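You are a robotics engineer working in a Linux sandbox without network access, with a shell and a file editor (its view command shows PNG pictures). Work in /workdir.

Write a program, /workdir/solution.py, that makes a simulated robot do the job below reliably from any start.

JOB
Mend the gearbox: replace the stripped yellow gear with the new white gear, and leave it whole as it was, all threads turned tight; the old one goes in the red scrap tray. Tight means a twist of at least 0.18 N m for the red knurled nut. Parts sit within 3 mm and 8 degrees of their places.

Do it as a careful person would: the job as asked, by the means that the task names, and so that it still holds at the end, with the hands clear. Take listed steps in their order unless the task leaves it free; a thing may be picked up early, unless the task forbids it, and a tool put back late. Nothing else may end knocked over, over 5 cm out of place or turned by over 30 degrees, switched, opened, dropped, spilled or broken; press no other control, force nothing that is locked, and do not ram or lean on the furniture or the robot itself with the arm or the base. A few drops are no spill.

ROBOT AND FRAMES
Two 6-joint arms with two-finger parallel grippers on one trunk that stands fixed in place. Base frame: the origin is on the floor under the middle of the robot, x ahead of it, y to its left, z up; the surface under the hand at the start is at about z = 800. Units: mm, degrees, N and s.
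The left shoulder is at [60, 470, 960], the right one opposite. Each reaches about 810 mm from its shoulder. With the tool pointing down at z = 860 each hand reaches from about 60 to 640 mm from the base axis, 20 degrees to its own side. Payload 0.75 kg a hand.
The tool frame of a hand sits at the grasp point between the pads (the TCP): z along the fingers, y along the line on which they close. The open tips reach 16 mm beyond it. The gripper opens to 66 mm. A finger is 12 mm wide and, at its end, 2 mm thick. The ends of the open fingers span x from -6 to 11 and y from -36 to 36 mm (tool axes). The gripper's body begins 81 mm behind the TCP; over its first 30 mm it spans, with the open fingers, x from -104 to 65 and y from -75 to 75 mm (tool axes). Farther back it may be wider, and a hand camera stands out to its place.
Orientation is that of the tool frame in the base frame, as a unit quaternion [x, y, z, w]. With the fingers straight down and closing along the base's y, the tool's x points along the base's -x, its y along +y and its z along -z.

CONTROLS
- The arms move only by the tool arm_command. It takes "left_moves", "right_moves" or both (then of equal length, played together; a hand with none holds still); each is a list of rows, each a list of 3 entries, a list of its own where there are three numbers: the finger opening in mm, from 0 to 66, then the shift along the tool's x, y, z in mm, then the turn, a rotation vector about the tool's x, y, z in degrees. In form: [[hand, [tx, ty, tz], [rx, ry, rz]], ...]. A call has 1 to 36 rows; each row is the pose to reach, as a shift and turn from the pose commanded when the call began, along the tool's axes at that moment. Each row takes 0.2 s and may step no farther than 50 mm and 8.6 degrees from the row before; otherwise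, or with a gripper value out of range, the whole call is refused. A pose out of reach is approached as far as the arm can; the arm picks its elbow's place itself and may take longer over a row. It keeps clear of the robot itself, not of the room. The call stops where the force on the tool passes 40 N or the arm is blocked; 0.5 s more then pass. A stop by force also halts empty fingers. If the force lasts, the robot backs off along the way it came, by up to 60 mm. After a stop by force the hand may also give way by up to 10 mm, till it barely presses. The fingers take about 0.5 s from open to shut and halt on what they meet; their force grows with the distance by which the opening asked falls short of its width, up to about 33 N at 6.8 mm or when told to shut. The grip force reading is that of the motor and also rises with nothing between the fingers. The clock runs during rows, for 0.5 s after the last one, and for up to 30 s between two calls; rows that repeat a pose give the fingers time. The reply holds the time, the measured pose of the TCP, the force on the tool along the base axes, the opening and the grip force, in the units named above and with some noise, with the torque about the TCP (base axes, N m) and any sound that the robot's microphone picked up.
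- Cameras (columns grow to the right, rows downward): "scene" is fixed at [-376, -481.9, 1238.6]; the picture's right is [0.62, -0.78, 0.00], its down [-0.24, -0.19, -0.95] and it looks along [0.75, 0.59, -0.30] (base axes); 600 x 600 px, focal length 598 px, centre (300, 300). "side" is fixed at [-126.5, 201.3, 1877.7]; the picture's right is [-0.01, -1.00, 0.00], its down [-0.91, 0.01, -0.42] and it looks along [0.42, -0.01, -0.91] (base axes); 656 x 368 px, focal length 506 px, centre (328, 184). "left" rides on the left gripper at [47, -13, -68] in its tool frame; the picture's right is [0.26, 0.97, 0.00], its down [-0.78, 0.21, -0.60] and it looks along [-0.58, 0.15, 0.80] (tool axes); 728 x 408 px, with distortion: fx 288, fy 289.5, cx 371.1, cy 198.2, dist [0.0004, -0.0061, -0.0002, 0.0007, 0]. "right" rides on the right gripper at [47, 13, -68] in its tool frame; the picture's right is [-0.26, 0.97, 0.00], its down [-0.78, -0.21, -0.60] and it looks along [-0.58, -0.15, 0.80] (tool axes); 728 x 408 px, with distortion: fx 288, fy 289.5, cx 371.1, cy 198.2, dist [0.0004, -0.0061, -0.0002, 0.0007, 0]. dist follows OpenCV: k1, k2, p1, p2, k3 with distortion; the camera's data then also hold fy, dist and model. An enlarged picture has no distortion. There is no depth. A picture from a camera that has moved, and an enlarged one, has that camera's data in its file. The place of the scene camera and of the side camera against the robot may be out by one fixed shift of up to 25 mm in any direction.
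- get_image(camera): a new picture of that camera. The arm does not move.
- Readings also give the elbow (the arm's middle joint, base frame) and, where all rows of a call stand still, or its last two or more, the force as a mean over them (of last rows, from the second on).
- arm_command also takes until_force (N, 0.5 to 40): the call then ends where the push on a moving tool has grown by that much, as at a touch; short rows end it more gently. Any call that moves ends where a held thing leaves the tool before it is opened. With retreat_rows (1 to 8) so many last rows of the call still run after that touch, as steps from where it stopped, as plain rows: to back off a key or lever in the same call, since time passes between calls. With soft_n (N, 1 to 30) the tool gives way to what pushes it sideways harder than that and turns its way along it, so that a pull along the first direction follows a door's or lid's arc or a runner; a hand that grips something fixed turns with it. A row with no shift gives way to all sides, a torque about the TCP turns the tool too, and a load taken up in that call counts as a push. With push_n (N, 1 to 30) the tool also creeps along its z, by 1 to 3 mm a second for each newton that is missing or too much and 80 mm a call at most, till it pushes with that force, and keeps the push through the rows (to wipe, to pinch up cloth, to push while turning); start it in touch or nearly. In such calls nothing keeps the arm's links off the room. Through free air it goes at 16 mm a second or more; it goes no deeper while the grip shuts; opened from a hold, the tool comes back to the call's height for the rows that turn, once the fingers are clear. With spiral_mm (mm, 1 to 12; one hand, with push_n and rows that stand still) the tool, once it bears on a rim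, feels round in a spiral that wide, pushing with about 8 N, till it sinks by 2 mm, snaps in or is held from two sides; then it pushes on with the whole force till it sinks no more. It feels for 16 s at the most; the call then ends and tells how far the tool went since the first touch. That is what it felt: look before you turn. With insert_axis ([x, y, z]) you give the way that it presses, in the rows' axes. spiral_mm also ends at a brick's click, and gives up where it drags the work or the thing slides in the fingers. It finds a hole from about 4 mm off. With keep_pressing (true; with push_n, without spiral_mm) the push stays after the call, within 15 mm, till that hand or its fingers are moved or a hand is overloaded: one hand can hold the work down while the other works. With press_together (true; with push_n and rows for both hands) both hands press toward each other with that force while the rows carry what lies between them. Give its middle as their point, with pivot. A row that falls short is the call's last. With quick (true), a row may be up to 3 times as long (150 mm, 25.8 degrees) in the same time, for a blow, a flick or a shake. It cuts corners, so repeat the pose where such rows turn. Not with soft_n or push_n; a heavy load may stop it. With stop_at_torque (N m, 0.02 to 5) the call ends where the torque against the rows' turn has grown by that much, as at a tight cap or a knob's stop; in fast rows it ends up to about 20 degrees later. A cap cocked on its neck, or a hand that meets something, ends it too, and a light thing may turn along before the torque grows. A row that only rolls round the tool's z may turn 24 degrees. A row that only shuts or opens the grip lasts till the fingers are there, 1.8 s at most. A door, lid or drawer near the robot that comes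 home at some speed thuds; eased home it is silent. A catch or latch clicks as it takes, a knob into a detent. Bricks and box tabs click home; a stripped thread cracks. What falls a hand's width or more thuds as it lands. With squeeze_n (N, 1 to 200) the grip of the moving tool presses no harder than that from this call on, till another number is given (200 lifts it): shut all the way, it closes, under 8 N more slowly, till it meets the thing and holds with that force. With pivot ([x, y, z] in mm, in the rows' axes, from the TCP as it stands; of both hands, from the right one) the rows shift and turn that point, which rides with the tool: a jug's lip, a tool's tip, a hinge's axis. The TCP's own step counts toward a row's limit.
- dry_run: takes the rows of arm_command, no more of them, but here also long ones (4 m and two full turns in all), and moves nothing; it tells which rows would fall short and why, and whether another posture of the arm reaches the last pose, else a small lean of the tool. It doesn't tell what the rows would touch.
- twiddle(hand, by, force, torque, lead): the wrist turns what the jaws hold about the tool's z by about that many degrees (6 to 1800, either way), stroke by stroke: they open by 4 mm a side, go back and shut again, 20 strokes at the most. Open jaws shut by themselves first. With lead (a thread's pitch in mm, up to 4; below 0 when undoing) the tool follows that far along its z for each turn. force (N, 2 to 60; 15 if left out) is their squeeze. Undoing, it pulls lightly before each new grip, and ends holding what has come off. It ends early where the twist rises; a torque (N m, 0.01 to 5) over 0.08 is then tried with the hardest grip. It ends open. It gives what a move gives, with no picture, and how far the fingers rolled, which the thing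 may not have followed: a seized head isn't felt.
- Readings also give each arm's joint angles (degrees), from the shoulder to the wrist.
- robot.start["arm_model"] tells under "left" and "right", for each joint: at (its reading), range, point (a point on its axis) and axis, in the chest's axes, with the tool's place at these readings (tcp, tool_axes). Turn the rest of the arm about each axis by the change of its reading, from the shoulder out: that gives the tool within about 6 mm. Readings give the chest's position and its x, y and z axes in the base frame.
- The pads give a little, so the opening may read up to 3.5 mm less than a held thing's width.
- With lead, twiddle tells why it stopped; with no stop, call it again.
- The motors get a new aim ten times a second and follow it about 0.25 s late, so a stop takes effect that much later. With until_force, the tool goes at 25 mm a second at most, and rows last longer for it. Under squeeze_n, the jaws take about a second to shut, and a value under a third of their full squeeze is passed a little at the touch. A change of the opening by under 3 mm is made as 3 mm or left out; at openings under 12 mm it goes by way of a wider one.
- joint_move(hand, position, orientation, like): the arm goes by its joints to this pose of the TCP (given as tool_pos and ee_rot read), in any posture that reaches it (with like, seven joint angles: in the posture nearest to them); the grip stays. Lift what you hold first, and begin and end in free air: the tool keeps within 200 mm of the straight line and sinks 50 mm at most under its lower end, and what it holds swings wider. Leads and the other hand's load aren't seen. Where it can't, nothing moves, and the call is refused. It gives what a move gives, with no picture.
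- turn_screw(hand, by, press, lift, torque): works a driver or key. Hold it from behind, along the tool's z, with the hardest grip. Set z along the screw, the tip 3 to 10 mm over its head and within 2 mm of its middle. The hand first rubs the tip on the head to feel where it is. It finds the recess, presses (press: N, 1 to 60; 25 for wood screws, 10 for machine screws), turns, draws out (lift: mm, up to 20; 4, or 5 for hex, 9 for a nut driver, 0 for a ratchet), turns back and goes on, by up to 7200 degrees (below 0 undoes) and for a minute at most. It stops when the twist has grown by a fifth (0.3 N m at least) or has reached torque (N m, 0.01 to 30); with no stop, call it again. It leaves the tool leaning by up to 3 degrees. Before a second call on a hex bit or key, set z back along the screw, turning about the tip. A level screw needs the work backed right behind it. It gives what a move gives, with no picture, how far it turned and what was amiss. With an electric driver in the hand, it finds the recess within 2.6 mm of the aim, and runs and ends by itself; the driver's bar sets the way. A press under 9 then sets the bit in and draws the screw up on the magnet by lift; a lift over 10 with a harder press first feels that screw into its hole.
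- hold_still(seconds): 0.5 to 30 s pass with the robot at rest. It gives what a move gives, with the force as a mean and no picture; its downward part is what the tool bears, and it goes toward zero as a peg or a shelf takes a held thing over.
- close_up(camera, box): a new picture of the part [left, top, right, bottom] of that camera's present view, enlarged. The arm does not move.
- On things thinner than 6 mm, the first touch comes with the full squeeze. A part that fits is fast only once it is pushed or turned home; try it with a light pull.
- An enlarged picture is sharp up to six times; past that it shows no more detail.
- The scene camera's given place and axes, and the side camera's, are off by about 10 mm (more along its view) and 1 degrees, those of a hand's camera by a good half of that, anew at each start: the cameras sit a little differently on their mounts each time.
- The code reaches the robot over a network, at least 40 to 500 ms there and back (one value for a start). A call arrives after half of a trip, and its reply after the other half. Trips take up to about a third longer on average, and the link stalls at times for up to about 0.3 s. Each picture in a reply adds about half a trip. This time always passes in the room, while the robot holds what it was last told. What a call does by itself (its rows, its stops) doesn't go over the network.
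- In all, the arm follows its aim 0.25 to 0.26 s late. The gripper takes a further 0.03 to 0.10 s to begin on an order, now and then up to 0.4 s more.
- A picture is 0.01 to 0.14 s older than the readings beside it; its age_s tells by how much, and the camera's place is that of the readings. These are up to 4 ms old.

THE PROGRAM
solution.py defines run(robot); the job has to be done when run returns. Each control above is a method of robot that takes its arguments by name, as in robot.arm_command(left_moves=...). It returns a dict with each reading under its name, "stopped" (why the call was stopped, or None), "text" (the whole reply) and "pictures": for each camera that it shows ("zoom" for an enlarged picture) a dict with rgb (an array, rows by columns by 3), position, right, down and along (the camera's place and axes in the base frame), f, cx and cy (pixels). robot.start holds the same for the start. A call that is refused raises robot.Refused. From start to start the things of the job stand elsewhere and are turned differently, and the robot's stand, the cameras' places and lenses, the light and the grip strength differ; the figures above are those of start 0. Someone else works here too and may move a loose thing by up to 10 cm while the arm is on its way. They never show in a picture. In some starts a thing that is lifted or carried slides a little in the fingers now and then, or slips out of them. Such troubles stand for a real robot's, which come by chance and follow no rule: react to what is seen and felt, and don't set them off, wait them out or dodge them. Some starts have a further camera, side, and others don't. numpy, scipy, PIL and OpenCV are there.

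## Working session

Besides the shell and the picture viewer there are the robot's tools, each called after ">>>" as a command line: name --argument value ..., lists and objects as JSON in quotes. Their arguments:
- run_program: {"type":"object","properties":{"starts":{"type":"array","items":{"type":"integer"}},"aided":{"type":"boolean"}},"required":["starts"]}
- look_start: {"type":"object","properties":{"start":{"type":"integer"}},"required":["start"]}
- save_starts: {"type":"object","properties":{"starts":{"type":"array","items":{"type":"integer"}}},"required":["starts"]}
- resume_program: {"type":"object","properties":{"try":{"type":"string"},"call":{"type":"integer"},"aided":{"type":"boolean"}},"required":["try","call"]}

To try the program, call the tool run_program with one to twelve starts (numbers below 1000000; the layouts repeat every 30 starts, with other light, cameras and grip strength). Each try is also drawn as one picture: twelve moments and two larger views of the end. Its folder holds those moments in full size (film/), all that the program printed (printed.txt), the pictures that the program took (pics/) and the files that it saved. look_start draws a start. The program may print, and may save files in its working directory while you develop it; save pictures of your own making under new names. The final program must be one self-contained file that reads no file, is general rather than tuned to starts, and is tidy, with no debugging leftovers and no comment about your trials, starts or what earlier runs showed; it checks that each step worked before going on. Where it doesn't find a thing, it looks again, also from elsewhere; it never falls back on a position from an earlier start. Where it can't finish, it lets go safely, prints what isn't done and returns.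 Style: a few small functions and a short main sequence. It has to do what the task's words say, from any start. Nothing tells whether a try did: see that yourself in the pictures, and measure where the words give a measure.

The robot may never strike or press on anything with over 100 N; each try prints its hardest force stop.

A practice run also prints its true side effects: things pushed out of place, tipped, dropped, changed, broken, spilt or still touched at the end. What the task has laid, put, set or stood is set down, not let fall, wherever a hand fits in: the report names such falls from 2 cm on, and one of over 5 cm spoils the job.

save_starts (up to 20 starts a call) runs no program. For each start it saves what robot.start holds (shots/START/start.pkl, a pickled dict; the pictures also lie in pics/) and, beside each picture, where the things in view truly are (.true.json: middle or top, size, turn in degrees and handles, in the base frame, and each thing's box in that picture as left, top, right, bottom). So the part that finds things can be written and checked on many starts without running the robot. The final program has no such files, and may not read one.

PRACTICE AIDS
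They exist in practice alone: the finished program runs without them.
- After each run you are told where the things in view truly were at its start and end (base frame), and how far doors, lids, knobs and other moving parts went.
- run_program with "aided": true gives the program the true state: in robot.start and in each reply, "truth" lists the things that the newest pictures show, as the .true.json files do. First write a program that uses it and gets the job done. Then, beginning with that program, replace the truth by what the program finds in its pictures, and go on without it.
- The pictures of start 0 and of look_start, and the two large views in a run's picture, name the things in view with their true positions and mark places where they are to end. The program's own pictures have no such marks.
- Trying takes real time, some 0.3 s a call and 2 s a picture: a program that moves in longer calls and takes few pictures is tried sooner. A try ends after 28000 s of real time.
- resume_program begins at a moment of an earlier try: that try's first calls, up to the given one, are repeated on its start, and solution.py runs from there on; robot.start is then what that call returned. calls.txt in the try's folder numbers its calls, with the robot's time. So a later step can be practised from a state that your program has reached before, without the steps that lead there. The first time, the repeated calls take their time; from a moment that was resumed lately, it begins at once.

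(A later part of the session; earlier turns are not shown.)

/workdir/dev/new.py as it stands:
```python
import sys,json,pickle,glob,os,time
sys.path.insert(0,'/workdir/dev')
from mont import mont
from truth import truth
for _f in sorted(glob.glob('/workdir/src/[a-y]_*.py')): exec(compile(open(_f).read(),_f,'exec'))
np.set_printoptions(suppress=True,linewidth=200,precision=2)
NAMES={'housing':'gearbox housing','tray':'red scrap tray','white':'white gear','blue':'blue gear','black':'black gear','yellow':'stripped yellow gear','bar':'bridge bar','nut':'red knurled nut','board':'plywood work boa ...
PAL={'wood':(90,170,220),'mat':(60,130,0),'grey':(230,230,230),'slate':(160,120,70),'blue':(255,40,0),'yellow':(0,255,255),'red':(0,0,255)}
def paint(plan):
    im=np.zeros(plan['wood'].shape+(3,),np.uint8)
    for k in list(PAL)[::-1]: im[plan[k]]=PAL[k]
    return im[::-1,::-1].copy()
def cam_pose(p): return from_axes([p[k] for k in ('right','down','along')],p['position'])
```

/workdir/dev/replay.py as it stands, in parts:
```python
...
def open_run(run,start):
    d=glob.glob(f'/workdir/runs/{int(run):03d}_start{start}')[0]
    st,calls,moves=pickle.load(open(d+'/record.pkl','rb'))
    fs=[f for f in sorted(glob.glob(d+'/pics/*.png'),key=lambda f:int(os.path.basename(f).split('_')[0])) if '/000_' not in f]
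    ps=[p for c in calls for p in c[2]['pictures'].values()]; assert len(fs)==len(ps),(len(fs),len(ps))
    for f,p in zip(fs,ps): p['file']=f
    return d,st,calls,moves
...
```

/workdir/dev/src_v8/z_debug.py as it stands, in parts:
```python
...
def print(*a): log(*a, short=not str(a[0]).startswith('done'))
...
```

```bash
cd /workdir
cut -c1-170 runs/026_start65/log.txt | head -40; cd dev; python3 - <<'E'
from replay import *
d,s0,calls,moves=open_run(26,65); print([k+1 for k,c in enumerate(calls) if c[2]['pictures']])
E
```

```text
  9  find -> box 0.90 (250.7 170.7 1065.7 y164.7 t10.4) d[ 1.2 -0.4 -5.4]
  9  spots wood 0.94[340  34  91]
  9  candidates -> housing 0.52[322  12 108] 0.34[318  16 101]
 12  spots slate 0.55[320  16 108]
 12  find -> box 0.80 (319.1 15.3 809.3 y-72.2 t1.9) d[-0.9 -0.7  0.3]
 12  level -> left lean [0.6 1.9 0. ] rise -0.5
 12  look_at -> housing True (317.7 22.0 809.0 y-72.2 t0.0) T(321 26 809 y-73 t0 @12)
 14  spots slate 0.45[320  20 108]
 14  find -> box 0.86 (319.2 21.6 808.5 y-71.9 t0.3) d[-0.8  1.6 -0.5]
 14  level -> left lean [0.8 2.1 0. ] rise 0.7
 14  align -> left yaw -0.7 housing (317.8 22.0 809.0 y-72.9 t0.0) T(321 26 809 y-73 t0 @14)
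 23  find -> box 0.94 (242.9 -157.9 1074.6 y-164.5 t10.0) d[-6.1 10.6  2.7]
 23  spots wood 1.01[334  46  89]
 23  candidates -> housing 0.58[316  22 105] 0.34[312  26 101]
 26  spots slate
 26  look_at -> housing False (317.8 22.0 809.0 y-72.9 t0.0) T(321 26 809 y-73 t0 @26)
 27  spots slate
 27  look_at -> housing False (317.8 22.0 809.0 y-72.9 t0.0) T(321 26 809 y-73 t0 @27)
 27  hunt housing
 30   candidates -> housing 
 32   candidates -> housing 
 35   candidates -> housing 
 37   candidates -> housing 
 39   candidates -> housing 
 41   candidates -> housing 
 43   candidates -> housing 
 45   candidates -> housing 
 45  stopped: the housing cannot be found. Not done: find the parts; undo the nut; put the nut aside; put the bar aside; put the blue gear aside; scrap the yellow gear; f
 47  calls 47 pictures 18 real 397 s cpu 60
[5, 7, 9, 12, 14, 19, 21, 23, 26, 27, 30, 32, 35, 37, 39, 41, 43, 45]
```

```bash
cd /workdir; cat mk.sh; wc -l src/*.py; cat src/a_geo.py src/b_parts.py
```

```text
cd /workdir
if [ "$1" = final ]; then cat src/[a-y]_*.py > solution.py; else cat src/*.py > solution.py; fi
if [ "$1" = drop ]; then cat dev/zz_drop.py >> solution.py; fi
python3 -m py_compile solution.py && wc -l solution.py
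  149 src/a_geo.py
  112 src/b_parts.py
  182 src/c_see.py
  248 src/d_arm.py
  576 src/e_job.py
   97 src/z_debug.py
 1364 total
"""Mend the gearbox: take it apart, scrap the yellow gear, fit the white one and build it up again.

Things are found by colour and then measured by fitting their edges in the hand cameras' pictures.
Units are mm and degrees; poses are 4 x 4 matrices in the base frame.
"""
from collections import namedtuple

import cv2
import numpy as np
from numpy.linalg import inv, norm
from scipy.spatial import ConvexHull
from scipy.spatial.transform import Rotation


class Missing(Exception):
    """Things are not as they were thought to be; if one is named, it has to be looked for round a place."""

    def __init__(self, name=None, place=None):
        self.name, self.place = name, place


class Stuck(Exception):
    """The job cannot go on."""


# ---------------------------------------------------------------- poses

def pose(shift=(0, 0, 0), turn=(0, 0, 0)):
    m = np.eye(4)
    m[:3, :3], m[:3, 3] = Rotation.from_rotvec(turn, degrees=True).as_matrix(), shift
    return m


def flat(x, y, z, yaw=0.0):
    return pose((x, y, z), (0, 0, yaw))


def up(height):
    return pose((0, 0, height))


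def spin(yaw):
    return pose(turn=(0, 0, yaw))


def from_axes(axes, shift):
    return pose(shift, Rotation.from_matrix(np.transpose(axes)).as_rotvec(degrees=True))


def turn_of(m):
    return Rotation.from_matrix(m[:3, :3]).as_rotvec(degrees=True)


def yaw_of(m):
    return np.degrees(np.arctan2(m[1, 0], m[0, 0]))


def tilt_of(m):
    return np.degrees(np.arccos(np.clip(m[2, 2], -1, 1)))


def gap_between(a, b):
    """Shift and turn that take pose a to pose b."""
    return np.r_[b[:3, 3] - a[:3, 3], turn_of(b @ inv(a))]


def wrap(angle, period=360.0):
    return (angle + period / 2) % period - period / 2


def apply(m, points):
    return np.asarray(points, float) @ m[:3, :3].T + m[:3, 3]


def unit(v):
    return v / (norm(v, axis=-1, keepdims=True) + 1e-9)


def circle(radius, z, x=0.0, y=0.0, n=24):
    a = np.arange(n) * 2 * np.pi / n
    return np.c_[x + radius * np.cos(a), y + radius * np.sin(a), np.full(n, z)]


def lattice(xs, ys, zs):
    return np.stack(np.meshgrid(xs, ys, zs, indexing='ij'), -1).reshape(-1, 3).astype(float)


def span(half, step):
    return np.arange(-(half // step), half // step + 1) * step


# ---------------------------------------------------------------- shapes

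class Shape:
    """Edge samples to look for, and convex solids that hide what lies behind them."""

    def __init__(self, *solids):
        self.edges = np.zeros((0, 9))       # point, tangent, outward radius of a rounded edge
        self.solids, self.planes = [], []
        for points in solids:
            self.solid(points)

    def line(self, a, b, bulge=(0, 0, 0), step=2.0):
        a, b = np.array(a, float), np.array(b, float)
        n = max(1, round(norm(b - a) / step))
        points = a + (np.arange(n)[:, None] + 0.5) / n * (b - a)
        self.edges = np.r_[self.edges, np.c_[points, np.tile(np.r_[unit(b - a), bulge], (n, 1))]]

    def loop(self, points, step=2.0):
        for a, b in zip(points, np.roll(points, -1, 0)):
            self.line(a, b, step=step)

    def solid(self, points):
        self.solids.append(points)
        self.planes.append(np.unique(ConvexHull(points).equations.round(5), axis=0))

    def drum(self, radius, z0, z1, x=0.0):
        self.solid(np.r_[circle(radius, z0, x, n=16), circle(radius, z1, x, n=16)])

    def rod(self, radius, z0, z1, x=0.0):
        for side in (1, -1):
            self.line((x, 0, z0), (x, 0, z1), (0, 0, side * radius), 1.5)
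        self.drum(radius, z0, z1, x)

    def add(self, other, place):
        points, tangents, bulge = np.split(other.edges, 3, 1)
        turn = place[:3, :3].T
        self.edges = np.r_[self.edges, np.c_[apply(place, points), tangents @ turn, bulge @ turn]]
        for points in other.solids:
            self.solid(apply(place, points))
        return self

    def outline(self, eye):
        """The edge points and tangents that show from the eye; a rounded edge does only as a silhouette."""
        points, tangents, bulge = np.split(self.edges, 3, 1)
        side = np.cross(tangents, unit(points - eye))
        radius = norm(bulge, axis=1)
        facing = np.sum((unit(side) + tangents) * unit(bulge), 1)
        shows = (norm(side, axis=1) > 0.25) & ((radius == 0) | (np.abs(facing) > 0.72))
        points = points + unit(side) * (np.sign(facing) * radius)[:, None]
        for planes in self.planes:
            start = points @ planes[:, :3].T + planes[:, 3] + 0.35
            rate = (eye - points) @ planes[:, :3].T
            t = -start / np.where(np.abs(rate) < 1e-9, 1e-9, rate)
            shows &= np.where(rate < 0, t, 0).max(1).clip(0) >= np.where(rate >= 0, t, 1).min(1).clip(None, 1)
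        return points[shows], tangents[shows]

    def clearance(self, points):
        return min((points @ planes[:, :3].T + planes[:, 3]).max(1).min() for planes in self.planes)


# ---------------------------------------------------------------- what the things look like

def finger_edges(opening):
    s = Shape()
    for k in (1, -1):
        for a, b, step in (((8, -0.1, 15.55), (-1.26, -0.1, 15.55), 0.8), ((-1.26, -0.1, 15.55), (-17.42, 4.32, -30), 1.6),
                           ((8.7, 2.13, 15), (14.84, 14.96, -15), 1.6)):
            s.line(*(np.array([a, b]) + [0, opening / 2, 0]) * [1, k, 1], step=step)
    return s


def finger_solids(opening):
    finger = np.r_[lattice((-1.3, 8.7), (0, 2), 15.5), lattice((-12, 15), (3, 15), -15),
                   lattice((-20, 20), (5, 26), -38), lattice((-26, 27), (6, 32), -62)]
    return [(finger + [0, opening / 2, 0]) * [1, k, 1] for k in (1, -1)]


def hand_shape(opening):
    return Shape(*finger_solids(opening), lattice((-35, 35), (-76, 76), (-200, -76)),
                 lattice((-104, 0), (-30, 30), (-200, -81)), lattice((25, 65), (-28, 28), (-200, -55)))


def housing_shape():
    s = Shape(np.r_[lattice((-82, 82), (-37, 37), 33), lattice((-85, 85), (-37, 37), (2, 30)),
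                    lattice((-82, 82), (-40, 40), (2, 30))])
    for k in (1, -1):
        s.line((-80, 37 * k, 30), (80, 37 * k, 30), (0, 2.12 * k, 2.12))
        s.line((82 * k, -35, 30), (82 * k, 35, 30), (2.12 * k, 0, 2.12))
        s.rod(6, 35, 71, 68 * k)
        s.loop(circle(5.9, 71.3, 68 * k), 3)
        for j in (1, -1):
            s.loop(circle(3, 33.6, 77 * k, 32 * j, 16))
            s.line((82 * k, 37 * j, 8), (82 * k, 37 * j, 28), (2.12 * k, 2.12 * j, 0))
    for x, z0, z1 in ((-68, 72, 80.5), (-30, 54, 79.5), (0, 45, 90), (30, 54, 80.5), (68, 72, 80.5)):
        s.rod(3, z0, z1 - 1.2, x)
        s.loop(circle(2.1, z1, x, n=12))
        s.loop(circle(3, z1 - 1, x, n=16))
    for x, z in ((0, 44), (30, 53)):
        s.rod(5, 35, z - 1, x)
        s.loop(circle(5, z, x))
    return s


def box_shape(x, y, z):
    s = Shape(lattice((-x, x), (-y, y), (0, z)))
    for level in (0, z):
        s.loop([(x, y, level), (-x, y, level), (-x, -y, level), (x, -y, level)])
    return s


def bar_shape():
    s = box_shape(79, 11.1, 9)
    for x in (-68, -30, 0, 30, 68):
        s.loop(circle(3.7, 9, x, n=16))
    return s


def cogs(n, root, tip, root_width, tip_width, z):
    r = np.array([root, tip, tip, root])
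    a = np.arange(n)[:, None] * 2 * np.pi / n + np.array([-root_width, -tip_width, tip_width, root_width]) / r / 2
    return np.stack([r * np.cos(a), r * np.sin(a), np.full(a.shape, z)], -1).reshape(-1, 3)


def nut_shape():
    s = Shape()
    for z in (4, 16):
        s.loop(cogs(24, 13, 13.5, 2.63, 0.9, z))
    s.loop(circle(3.3, 16))
    s.drum(13.3, 4, 16)
    return s


def gear_shape(top):
    s = Shape()
    for z in (0, 8):
        s.loop(cogs(36, 21.25, 23.75, 2.7, 1.17, z), 1.5)
    s.loop(top, 1.5)
    s.loop(circle(3.3, 18))
    s.drum(23.3, 0, 7.9)
    s.drum(7.3, 8, 17.9)
    return s


DOWN = pose(turn=(0, 180, 0))


def grips(height, leans=(0,), yaws=(0,), pad=3.0):
    """Tool poses in a part's frame that put the pads on its sides."""
    return [spin(yaw) @ pose((0, 0, height - 12), (0, lean, 0)) @ DOWN @ pose((-pad, 0, -12))
            for lean in leans for yaw in yaws]


# size: half length, half width and the height at which the outline is widest; pitch: the angle between teeth;
# width: what the grip reads on it; seat and tips: its place on the housing and the heights of what goes through it
Kind = namedtuple('Kind', 'shape colour size pitch width grips seat tips', defaults=[None] * 5)
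PINION_GEAR, HUB_GEAR = gear_shape(cogs(12, 6.22, 8.72, 2.35, 1.24, 18)), gear_shape(circle(6.95, 18))
GEAR_SIZE, GEAR_GRIPS = (23, 23, 7), grips(16.5, span(20, 5), (0, 15))
KINDS = {
    'board': Kind(None, 'wood', (300, 100, 0)),
    'housing': Kind(housing_shape(), 'slate', (85, 40, 24)),
    'tray': Kind(box_shape(50, 55, 22), 'red', (50, 55, 17)),
    'black': Kind(PINION_GEAR, None, GEAR_SIZE, 30, seat=flat(-30, 0, 35)),
    'yellow': Kind(PINION_GEAR, 'yellow', GEAR_SIZE, 30, 43.5, GEAR_GRIPS, flat(0, 0, 44, 15), (90,)),
    'white': Kind(PINION_GEAR, 'grey', GEAR_SIZE, 30, 43.5, GEAR_GRIPS, flat(0, 0, 44, 15), (90,)),
    'blue': Kind(HUB_GEAR, 'blue', GEAR_SIZE, 10, 43.5, GEAR_GRIPS, flat(30, 0, 53, 15), (80.5,)),
    'bar': Kind(bar_shape(), 'grey', (79, 11, 7), None, 21.4, grips(17, span(10, 5), (0, 180)), flat(0, 0, 72), (90, 80.5)),
    'nut': Kind(nut_shape(), 'red', (13.5, 13.5, 11), 15, 25.5, grips(21.5, span(10, 5), (0, 15), 0), flat(0, 0, 81), (90,)),
}
BOARD_Z, BOARD_THICKNESS, TRAY_FLOOR = 809.0, 9.0, 4.0
NUT_RISE, NUT_LEAD = 6.0, 1.0       # how far over its seat the nut leaves its thread; how far it rises in a turn
```

```bash
cd /workdir; cat src/c_see.py
```

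```text
# ---------------------------------------------------------------- pictures

WOOD = np.array([0.13, -0.32])      # log(red / green) and log(blue / green); the other tints are relative to it
TINTS = {'wood': (0, 0), 'mat': (-1.0, 0.05), 'grey': (-0.135, 0.25), 'slate': (-0.41, 0.36), 'blue': (-0.56, 0.74),
         'yellow': (0.03, -0.36), 'red': (0.6, 0.08)}
CELL = 2.0
CELLS = np.stack(np.meshgrid(np.arange(130, 670, CELL), np.arange(-700, 700, CELL), indexing='ij'), -1)


class View:
    """One picture with its lens and the camera's pose."""

    def __init__(self, picture, at, wood=WOOD):
        self.at, self.back, self.wood = at, inv(at), wood
        self.focal = np.array([picture['f'], picture.get('fy', picture['f'])])
        self.centre = np.array([picture['cx'], picture['cy']]) - 0.5
        self.dist = np.array(picture.get('dist', np.zeros(5)), float)
        self.rgb = cv2.GaussianBlur(picture['rgb'].astype(np.float32), (0, 0), 0.8)
        self.smooth = np.sqrt(self.rgb + 8)
        self.tint = np.log((self.rgb[..., ::2] + 6) / (self.rgb[..., 1:2] + 6))
        self.size = np.array(self.rgb.shape[1::-1])
        self.clear = np.pad(np.ones(self.size[::-1] - 6, np.uint8), 3)

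    def project(self, points):
        points = apply(self.back, points)
        xy = points[..., :2] / np.maximum(points[..., 2:], 1)
        x, y = np.moveaxis(xy.clip(-2, 2), -1, 0)
        k1, k2, p1, p2, k3 = self.dist
        r = x * x + y * y
        gain = r * (k1 + r * (k2 + r * k3))
        bend = np.stack([x * gain + 2 * p1 * x * y + p2 * (r + 2 * x * x),
                         y * gain + 2 * p2 * x * y + p1 * (r + 2 * y * y)], -1)
        return (xy + bend) * self.focal + self.centre

    def index(self, pixels):
        u, v = np.moveaxis((pixels + 0.5).clip(0, self.size - 1).astype(int), -1, 0)
        return v, u

    def block(self, place, solids):
        """Leave out the part of the picture that some solids cover."""
        for points in solids:
            hull = cv2.convexHull(self.project(apply(place, points)).astype(np.int32))
            cv2.fillConvexPoly(self.clear, hull, 0)
            cv2.polylines(self.clear, [hull], True, 0, 9)
        return self

    def balance(self):
        """The tint of the plywood in this picture."""
        tints, wood = self.tint[self.rgb.max(2) > 90], WOOD
        for width in (0.1, 0.07, 0.05, 0.05, 0.05, 0.05):
            wood = np.average(tints, 0, np.exp(-0.5 * (norm(tints - wood, axis=1) / width) ** 2) + 1e-12)
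        return wood

    def colours(self, points):
        """For each colour, which of the points show it."""
        at = self.index(self.project(points))
        nearest = np.argmin([norm(self.tint[at] - self.wood - tint, axis=-1) for tint in TINTS.values()], 0)
        seen = (self.clear[at] > 0) & (self.rgb[at].max(-1) > 40)
        return {name: seen & (nearest == k) for k, name in enumerate(TINTS)}

    def edges(self, shape, place):
        """The edge points of a shape that show here, their pixels, and the directions across the edge."""
        points, tangents = shape.outline((inv(place) @ self.at)[:3, 3])
        pixels = self.project(apply(place, points))
        along = unit(self.project(apply(place, points + 0.2 * tangents)) - pixels)
        shows = self.clear[self.index(pixels)] > 0
        return points[shows], pixels[shows], along[shows, ::-1] * [1, -1]

    def match(self, pixels, normals, reach):
        """For each sample, the offset along its normal to the likeliest edge, and that edge's strength."""
        steps = span(np.ceil(reach) + 2, 0.5)
        spots = pixels[:, None] + steps[:, None] * normals[:, None]
        along = normals[:, None, ::-1] * [1, -1]
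        before, on, after = (cv2.remap(self.smooth, (spots + k * along).astype(np.float32), None, cv2.INTER_LINEAR,
                                       borderMode=cv2.BORDER_REPLICATE) for k in (-1, 0, 1))
        profile = (before + on + after) / 3
        across = norm(profile[:, 2:] - profile[:, :-2], axis=2)
        aslant = norm(after - before, axis=2)[:, 1:-1] / 2
        peak = (across[:, 1:-1] >= across[:, 2:]) & (across[:, 1:-1] > across[:, :-2])
        strength = (across - aslant).clip(0)[:, 1:-1] * peak * self.clear[self.index(spots[:, 2:-2])]
        best = np.argmax(np.sqrt(strength) * np.exp(-1.5 * (steps[2:-2] / reach) ** 2), 1)
        rows = np.arange(len(best))
        a, b, c = (across[rows, best + k] for k in range(3))
        return steps[best + 2] + 0.25 * (c - a) / np.maximum(2 * b - a - c, 1e-6) * peak[rows, best], strength[rows, best]

    def edge_maps(self, slack):
        """For eight directions: whether an edge across that direction lies within `slack` pixels."""
        blur = cv2.GaussianBlur(self.smooth, (0, 0), 0.8)
        gx, gy = (cv2.Sobel(blur, cv2.CV_32F, *d) / 8 for d in ((1, 0), (0, 1)))
        xx, yy, xy = ((a * b).sum(2) for a, b in ((gx, gx), (gy, gy), (gx, gy)))
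        size, angle = (xx + yy) / (xx + yy + 0.25 ** 2), np.arctan2(2 * xy, xx - yy)
        disc = cv2.getStructuringElement(cv2.MORPH_ELLIPSE, (2 * slack + 1,) * 2)
        maps = [cv2.dilate(size * np.cos(angle - np.float32(k * np.pi / 4)).clip(0) ** 4, disc) for k in range(8)]
        return np.where(self.clear, [cv2.blur(m, (slack + 1, slack + 1)) for m in maps], 0.3)


def search(view, shape, places, shifts, slack=2, keep=6):
    """The few best of all `places` moved by all `shifts`, by the edges under their outline."""
    maps, found = view.edge_maps(slack), []
    for place in places:
        points, _, normals = view.edges(shape, place)
        if len(points) < 20:
            continue
        some = np.linspace(0, len(points) - 1, min(len(points), 200)).astype(int)
        way = np.round(np.arctan2(normals[some, 1], normals[some, 0]) * 8 / np.pi).astype(int) % 8
        pixels = view.project(apply(place, points[some]) + shifts[:, None])
        weight = 1 / np.sqrt(np.bincount(way)[way] + 5)
        score = maps[(way, *view.index(pixels))] @ weight / weight.sum()
        for _ in range(3):
            best = np.argmax(score)
            found.append((score[best], pose(shifts[best]) @ place))
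            score[norm(pixels - pixels[best], axis=2).mean(1) < 2 * slack] = -1
    return [place for _, place in sorted(found, key=lambda f: -f[0])[:keep]]


def fit(views, shape, place, spread):
    """Move a shape till its edges lie on the pictures' edges; returns the share of them found, and its place.

    `spread` tells how far it may shift along its axes and turn about them.
    """
    start, prior = place, np.diag(1.0 / np.square(spread))
    for reach in (6, 4, 3, 2, 1.5):
        rows = []
        for view in views:
            points, pixels, normals = view.edges(shape, place)
            if len(points) < 20:
                return 0.0, place
            gap, strength = view.match(pixels, normals, reach)
            moved = [view.project(apply(place @ pose(d[:3], d[3:]), points)) for d in np.eye(6) * 0.01]
            rows.append(np.c_[np.sum((moved - pixels) * normals, 2).T / 0.01, gap, strength / (strength + 0.15)])
        rows = np.concatenate(rows)
        slopes, gaps, weights = rows[:, :6], rows[:, 6], rows[:, 7]
        pull, step = prior @ gap_between(np.eye(4), inv(place) @ start), np.zeros(6)
        for scale in np.geomspace(reach, reach / 3, 6):
            w = weights / (1 + ((gaps - slopes @ step) / scale) ** 2) ** 2 * min(1, 150 / len(rows)) / (2 * scale) ** 2
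            step = np.linalg.solve(slopes.T * w @ slopes + prior, slopes.T * w @ gaps + pull)
        place = place @ pose(step[:3], step[3:])
    return np.mean((np.abs(gaps - slopes @ step) < 1.0) & (weights > 0.3)), place


def find(views, shape, places, shifts, spread, slack=2):
    """The share of edges found and the place of the best fit near any of `places` moved by any of `shifts`."""
    fits = [fit(views, shape, place, spread) for place in search(views[0], shape, places, shifts, slack)]
    return max(fits, key=lambda f: f[0], default=(0.0, places[0]))


def ground_plan(views, z):
    """For each colour, the cells at height z that show it in any view."""
    seen = [view.colours(np.dstack([CELLS, np.full(CELLS.shape[:2], z)])) for view in views]
    return {name: np.any([s[name] for s in seen], 0) for name in TINTS}


def beyond(kind, points):
    """How far points (in a thing's frame) lie outside its footprint."""
    x, y, _ = kind.size
    return norm(points[..., :2], axis=-1) - x if kind.pitch else (np.abs(points[..., :2]) - [x, y]).max(-1)


def colour_spots(views, kind, z, near=None, radius=0.0):
    """Places at height z where a thing's colour fills its footprint and ends there, best first."""
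    plan = ground_plan(views, z + kind.size[2])
    own = plan[kind.colour].astype(np.float32)
    ground = (plan['wood'] | plan['mat']) * (1 - own)
    steps = span(np.hypot(*kind.size[:2]) + 16, CELL)
    yaws = [0] if kind.pitch else np.arange(0, 180, 200 / max(kind.size[0], 40))
    best, turn = np.zeros(own.shape), np.zeros(own.shape)
    for yaw in yaws:
        out = beyond(kind, apply(spin(-yaw), lattice(steps, steps, 0))).reshape(len(steps), -1)
        inner, ring = out < 0, (out > 4) & (out < 14)
        score = (cv2.filter2D(own - 0.5 * ground, -1, inner / inner.sum())
                 + cv2.filter2D(0.3 * ground - own, -1, ring / ring.sum()))
        best, turn = np.maximum(best, score), np.where(score > best, yaw, turn)
    if near is not None:
        best[norm(CELLS - near[:2, 3], axis=2) > radius] = 0
    spots = []
    while best.max() > 0.3 and len(spots) < 3:
        at = np.unravel_index(np.argmax(best), best.shape)
        spots.append((best[at], flat(*CELLS[at], z, turn[at])))
        best[norm(CELLS - CELLS[at], axis=2) < 1.5 * kind.size[0]] = 0
    return spots
```

```bash
cd /workdir; cat src/d_arm.py
```

```text
# ---------------------------------------------------------------- arms

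JOINTS = [0, 1, 3, 4, 5, 6]
PLAY = np.array([0.25, 0.65, 0.37, 0.08, 0.17, 0.18])      # how far a joint's aim must lead it before it moves
WRIST, STRETCH = 200.0, 602.0       # from the tool back to the wrist; the most from shoulder to wrist
TRAVEL_Z, SWEEP = 938.0, 112.0      # the height at which the tool clears all parts; the radius of the turning hand
PITCHES = (10, 28, -6)
Shot = namedtuple('Shot', 'picture read width')


class Chain:
    """An arm's kinematics."""

    def __init__(self, model, chest):
        self.home = np.array(model['at'])[JOINTS]
        self.axes = unit(np.array(model['axis'])[JOINTS])
        self.points = np.array(model['point'])[JOINTS] + chest
        self.tool = from_axes(model['tool_axes'], np.add(model['tcp'], chest))
        self.signs = np.r_[np.ones(5), np.sign(self.axes[5] @ self.tool[:3, 2])]     # the roll counts about the tool's z
        self.home, self.axes = self.home * self.signs, self.axes * self.signs[:, None]

    def forward(self, q):
        """The tool's pose and how it changes with each joint."""
        m, axes, points = np.eye(4), [], []
        for axis, point, angle in zip(self.axes, self.points, q - self.home):
            axes.append(m[:3, :3] @ axis)
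            points.append(apply(m, point))
            m = m @ pose(point, axis * angle) @ pose(-point)
        m = m @ self.tool
        return m, np.c_[np.radians(np.cross(axes, m[:3, 3] - np.array(points))), axes].T

    def inverse(self, goal, q):
        q = np.array(q, float)
        for _ in range(40):
            m, slope = self.forward(q)
            step = np.linalg.solve(slope.T @ slope + 1e-3 * np.eye(6), slope.T @ gap_between(m, goal))
            q += step / max(1, np.abs(step).max() / 15)
            q[2] = max(q[2], 12)
            if np.abs(step).max() < 1e-3:
                break
        return q


class Arm:
    """One arm. Its joints have play and droop, and its hand leans and lies off from what the motors read."""

    def __init__(self, robot, side):
        self.robot, self.side, self.sign, self.opening = robot, side, 1 if side == 'left' else -1, 66.0
        self.chain = Chain(robot.start['arm_model'][side], robot.start['chest position'])
        self.shoulder = self.chain.points[1]
        self.lean, self.rise, self.droop, self.trust = np.zeros(3), 0.0, np.zeros(6), 0.0
        self.eye, self.wood, self.levelled = None, WOOD, False
        self.load, self.held = None, None       # the part in the fingers and its pose in the tool's frame
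        self.note(robot.start)
        self.aim = self.q.copy()

    def note(self, reply):
        turn = Rotation.from_quat(reply[self.side + '_ee_rot']).as_rotvec(degrees=True)
        self.read = pose(reply[self.side + '_tool_pos'], turn)
        self.width, self.twist = reply[self.side + '_grip_width'], -self.read[:3, 2] @ reply[self.side + '_moment']
        q = np.array(reply[self.side + '_joint angles'])[JOINTS] * self.chain.signs
        m, slope = self.chain.forward(q)
        w = 1 / np.repeat([0.1, 0.05], 3) ** 2
        self.q = q + np.linalg.solve(slope.T * w @ slope + np.eye(6) / 0.04 ** 2, slope.T * w @ gap_between(m, self.read))

    def heading(self, m):
        """The direction from the shoulder to the wrist when the tool is at m."""
        x, y, _ = apply(m, (0, 0, -WRIST)) - self.shoulder
        return np.degrees(np.arctan2(y, x))

    def corrected(self, m, sign=1):
        lean = apply(spin(self.heading(m)), sign * self.lean)
        return pose(m[:3, 3] + (0, 0, sign * self.rise), lean) @ pose(turn=turn_of(m))

    @property
    def tool(self):
        return self.corrected(self.read)

    def level(self, housing):
        """Correct the hand's lean and height by a sight of the housing, which stands level on the board."""
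        seen = inv(self.tool) @ housing
        self.lean += apply(spin(-self.heading(self.read)), np.degrees(np.cross(housing[:3, 2], (0, 0, 1))))
        self.rise += BOARD_Z - (self.tool @ seen)[2, 3]
        self.levelled = True
        return self.tool @ seen

    def slack(self, m):
        """How much reach is left with the tool at m."""
        return STRETCH - norm(apply(self.corrected(m, -1), (0, 0, -WRIST)) - self.shoulder)

    def within_reach(self, m):
        while self.slack(m) < 2:
            m = pose(apply(spin(self.heading(m)), (-3, 0, 0))) @ m
        return m

    def command(self, rows, aim, **options):
        """Play rows that leave the joints aiming at `aim`; tells whether they ran to their end."""
        reply = self.robot.arm_command(**{self.side + '_moves': rows}, **options)
        self.note(reply)
        self.aim = aim
        if reply['stopped'] or np.abs(aim - self.q).max() > 6:
            self.aim, self.trust = self.q.copy(), 0.0
        if self.load and self.width < KINDS[self.load].width - 6:
            lost, self.load = self.load, None
            raise Missing(lost, self.tool @ self.held)
        return not reply['stopped']

    def send(self, aims):
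        for k in range(0, len(aims), 36):
            start = inv(self.chain.forward(self.aim)[0])
            rows = [start @ self.chain.forward(q)[0] for q in aims[k:k + 36]]
            if not self.command([[self.opening, m[:3, 3].tolist(), turn_of(m).tolist()] for m in rows], aims[k:k + 36][-1]):
                return False
        return True

    def path_to(self, goal, step):
        """Joint angles along the straight way to a pose, and each step's share of it; long steps ease off at the end."""
        goal, start = self.corrected(goal, -1), self.chain.forward(self.q)[0]
        roll = np.clip(wrap(self.chain.inverse(goal, self.q)[5]), -172, 172) - self.q[5]
        way = gap_between(start, goal @ spin(-roll))
        n = int(max(1, norm(way[:3]) / step, (norm(way[3:]) + abs(roll)) / 6) + 1)
        path, shares = [self.q], np.r_[np.arange(n), [n - 0.45, n - 0.12] if step > 9 else [], n] / n
        for k in shares[1:]:
            m = pose(start[:3, 3] + k * way[:3], k * way[3:]) @ pose(turn=turn_of(start)) @ spin(k * roll)
            path.append(self.chain.inverse(m, path[-1]))
        return np.array(path), np.diff(shares)

    def move(self, goal, step=25.0, free=True):
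        """Go straight to a pose, each joint's aim leading it by its play. Moves in free air measure the droop."""
        path, shares = self.path_to(goal, step)
        lead = PLAY * np.clip(np.diff(path, axis=0) / shares[:, None] / 0.06, -1, 1)
        aims = [path[0] + lead[0], *(path[1:] + lead), *[path[-1] + lead[-1]] * 2, path[-1]]
        done = self.send([q + self.droop for q in aims])
        if done and free:
            self.trust = min(self.trust * np.exp(-np.abs(path[-1] - path[0])[:3].max() / 15) + 1, 3)
            self.droop += (np.abs(self.q - path[0]) > 0.05) * (path[-1] - self.q).clip(-2, 2) / (self.trust + 0.25)
        return done

    def settle(self, goal, within, tries=4):
        for _ in range(tries):
            if norm(gap_between(self.tool, goal) * [1, 1, 0.7, 0.5, 0.5, 0.5]) > within:
                self.move(goal, 8)

    def travel(self, goal):
        """Up over the things on the bench, across, and down."""
        z = max(TRAVEL_Z, self.tool[2, 3], goal[2, 3])
        ways = [self.tool, goal] if norm(gap_between(self.tool, goal) * [1, 1, 0, 1, 1, 1]) > 15 else []
        for m in [up(z - m[2, 3]) @ m for m in ways] + [goal]:
            m = self.within_reach(m)
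            if norm(gap_between(self.tool, m)) > 8 and not any(self.move(m) for _ in range(3)):
                raise Stuck(f'the {self.side} arm is blocked')

    def overview(self, pitch, y=170):
        """A high pose on the arm's own side whose picture's rows run along the bench."""
        return pose((250, self.sign * y, 1070), (0, -pitch, 0)) @ spin(-self.sign * 15) @ DOWN

    def facing(self, place, distance, yaw=0):
        """A pose from which the camera sees a place past the fingers and their load, from as steeply as it can."""
        outward, eye = spin(self.heading(place @ DOWN)), (0.33, -0.65 * self.sign, -1) if self.load else (0.22, 0, -1)
        for swing in range(0, 60, 5):
            m = (pose(place[:3, 3]) @ outward @ pose(turn=(0, -swing, 0)) @ inv(outward) @ spin(yaw) @ DOWN
                 @ pose(distance * np.array(eye)) @ spin(self.sign * 15) @ pose(-self.eye[:3, 3]))
            if self.slack(m) > 15:
                break
        return m

    def rest(self):
        self.travel(flat(220, self.sign * 380, 1110) @ DOWN)

    def grip(self, opening):
        self.opening = opening
        self.command([[opening, [0, 0, 0], [0, 0, 0]]] * 2, self.aim)

    def hold(self, name, place):
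        """Note that the fingers have shut on a part at a place, which centres it between them."""
        held = inv(self.tool) @ place
        self.load, self.held = name, pose((0, -held[1, 3], 0)) @ held

    def release(self):
        name, self.load = self.load, None
        self.grip(KINDS[name].width + 19)
        return self.tool @ self.held

    def roll(self, angle, step=23.0, **options):
        n = int(abs(angle) / step) + 1
        rows = [[self.opening, [0, 0, 0], [0, 0, angle * k / n]] for k in range(1, n + 1)]
        return self.command(rows + rows[-1:] * 3, self.aim + [0, 0, 0, 0, 0, angle], **options)

    def twists(self, count):
        """Roll on in small steps; yields the twist that each one took."""
        for _ in range(count):
            self.roll(4)
            yield self.twist

    def shot(self, viewpoint=None):
        if viewpoint is not None:
            self.travel(viewpoint)
        return Shot(self.robot.get_image(camera=self.side)['pictures'][self.side], self.read, self.width)

    def calibrate(self, shots):
        """Find where the camera truly sits, from the fingers in its pictures, and how it shows the plywood."""
        for picture, read, width in shots:
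            view = View(picture, from_axes([picture[k] for k in ('right', 'down', 'along')], picture['position']))
            shifts = lattice(span(16, 1.4), span(12, 1.4), span(18, 2)) @ view.at[:3, :3].T
            share, tool = find([view], finger_edges(width), [read], shifts, (8, 8, 8, 0.3, 0.3, 0.3), 3)
            if share > 0.85:
                self.eye, self.wood = inv(tool) @ view.at, view.balance()
                return
        raise Stuck(f'the {self.side} camera does not show its fingers')

    def view(self, shot):
        tool = self.corrected(shot.read)
        view = View(shot.picture, tool @ self.eye, self.wood).block(tool, finger_solids(shot.width))
        view.shot = shot
        return view

    def close_up(self, view, shape, place):
        pixels = view.project(apply(place, shape.edges[:, :3]))
        box = np.r_[(pixels.min(0) - 22).clip(0, view.size - 40), (pixels.max(0) + 22).clip(40, view.size)]
        picture = self.robot.close_up(camera=self.side, box=box.astype(int).tolist())['pictures']['zoom']
        return self.view(view.shot._replace(picture=picture))

    def look(self, viewpoint=None):
        """A picture, with the fingers and what they hold left out; it also shows how that lies in them now."""
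        view = self.view(self.shot(viewpoint))
        if self.load:
            kind = KINDS[self.load]
            for half, leans in ((4, [0]), (14, span(18, 6))):
                shifts = lattice(span(half, 1), span(1, 1), span(half, 1)) @ self.tool[:3, :3].T
                guesses = [self.tool @ pose((0, 0, 12), (0, lean, 0)) @ up(-12) @ self.held for lean in leans]
                share, place = measure(self, view, kind, guesses, shifts, 4)
                if share > 0.6:
                    self.held = inv(self.tool) @ place
                    break
            view.block(self.tool @ self.held, kind.shape.solids)
        return view


def measure(arm, view, kind, guesses, shifts, tilt):
    """Fit a part near some guesses; a round part gets an enlarged picture too, and the nearest yaw that suits its teeth."""
    guess = guesses[len(guesses) // 2]
    views = [view, arm.close_up(view, kind.shape, guess)] if kind.pitch else [view]
    places = [m @ spin(yaw) for m in guesses for yaw in (np.arange(0, kind.pitch, 2.5) if kind.pitch else span(4, 2))]
    share, place = find(views, kind.shape, places, shifts, (6, 6, 6, tilt if kind.pitch else 0.2, tilt, 5))
    yaw = yaw_of(inv(guess) @ place)
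    return share, place @ spin(wrap(yaw, kind.pitch or 360) - yaw)
```

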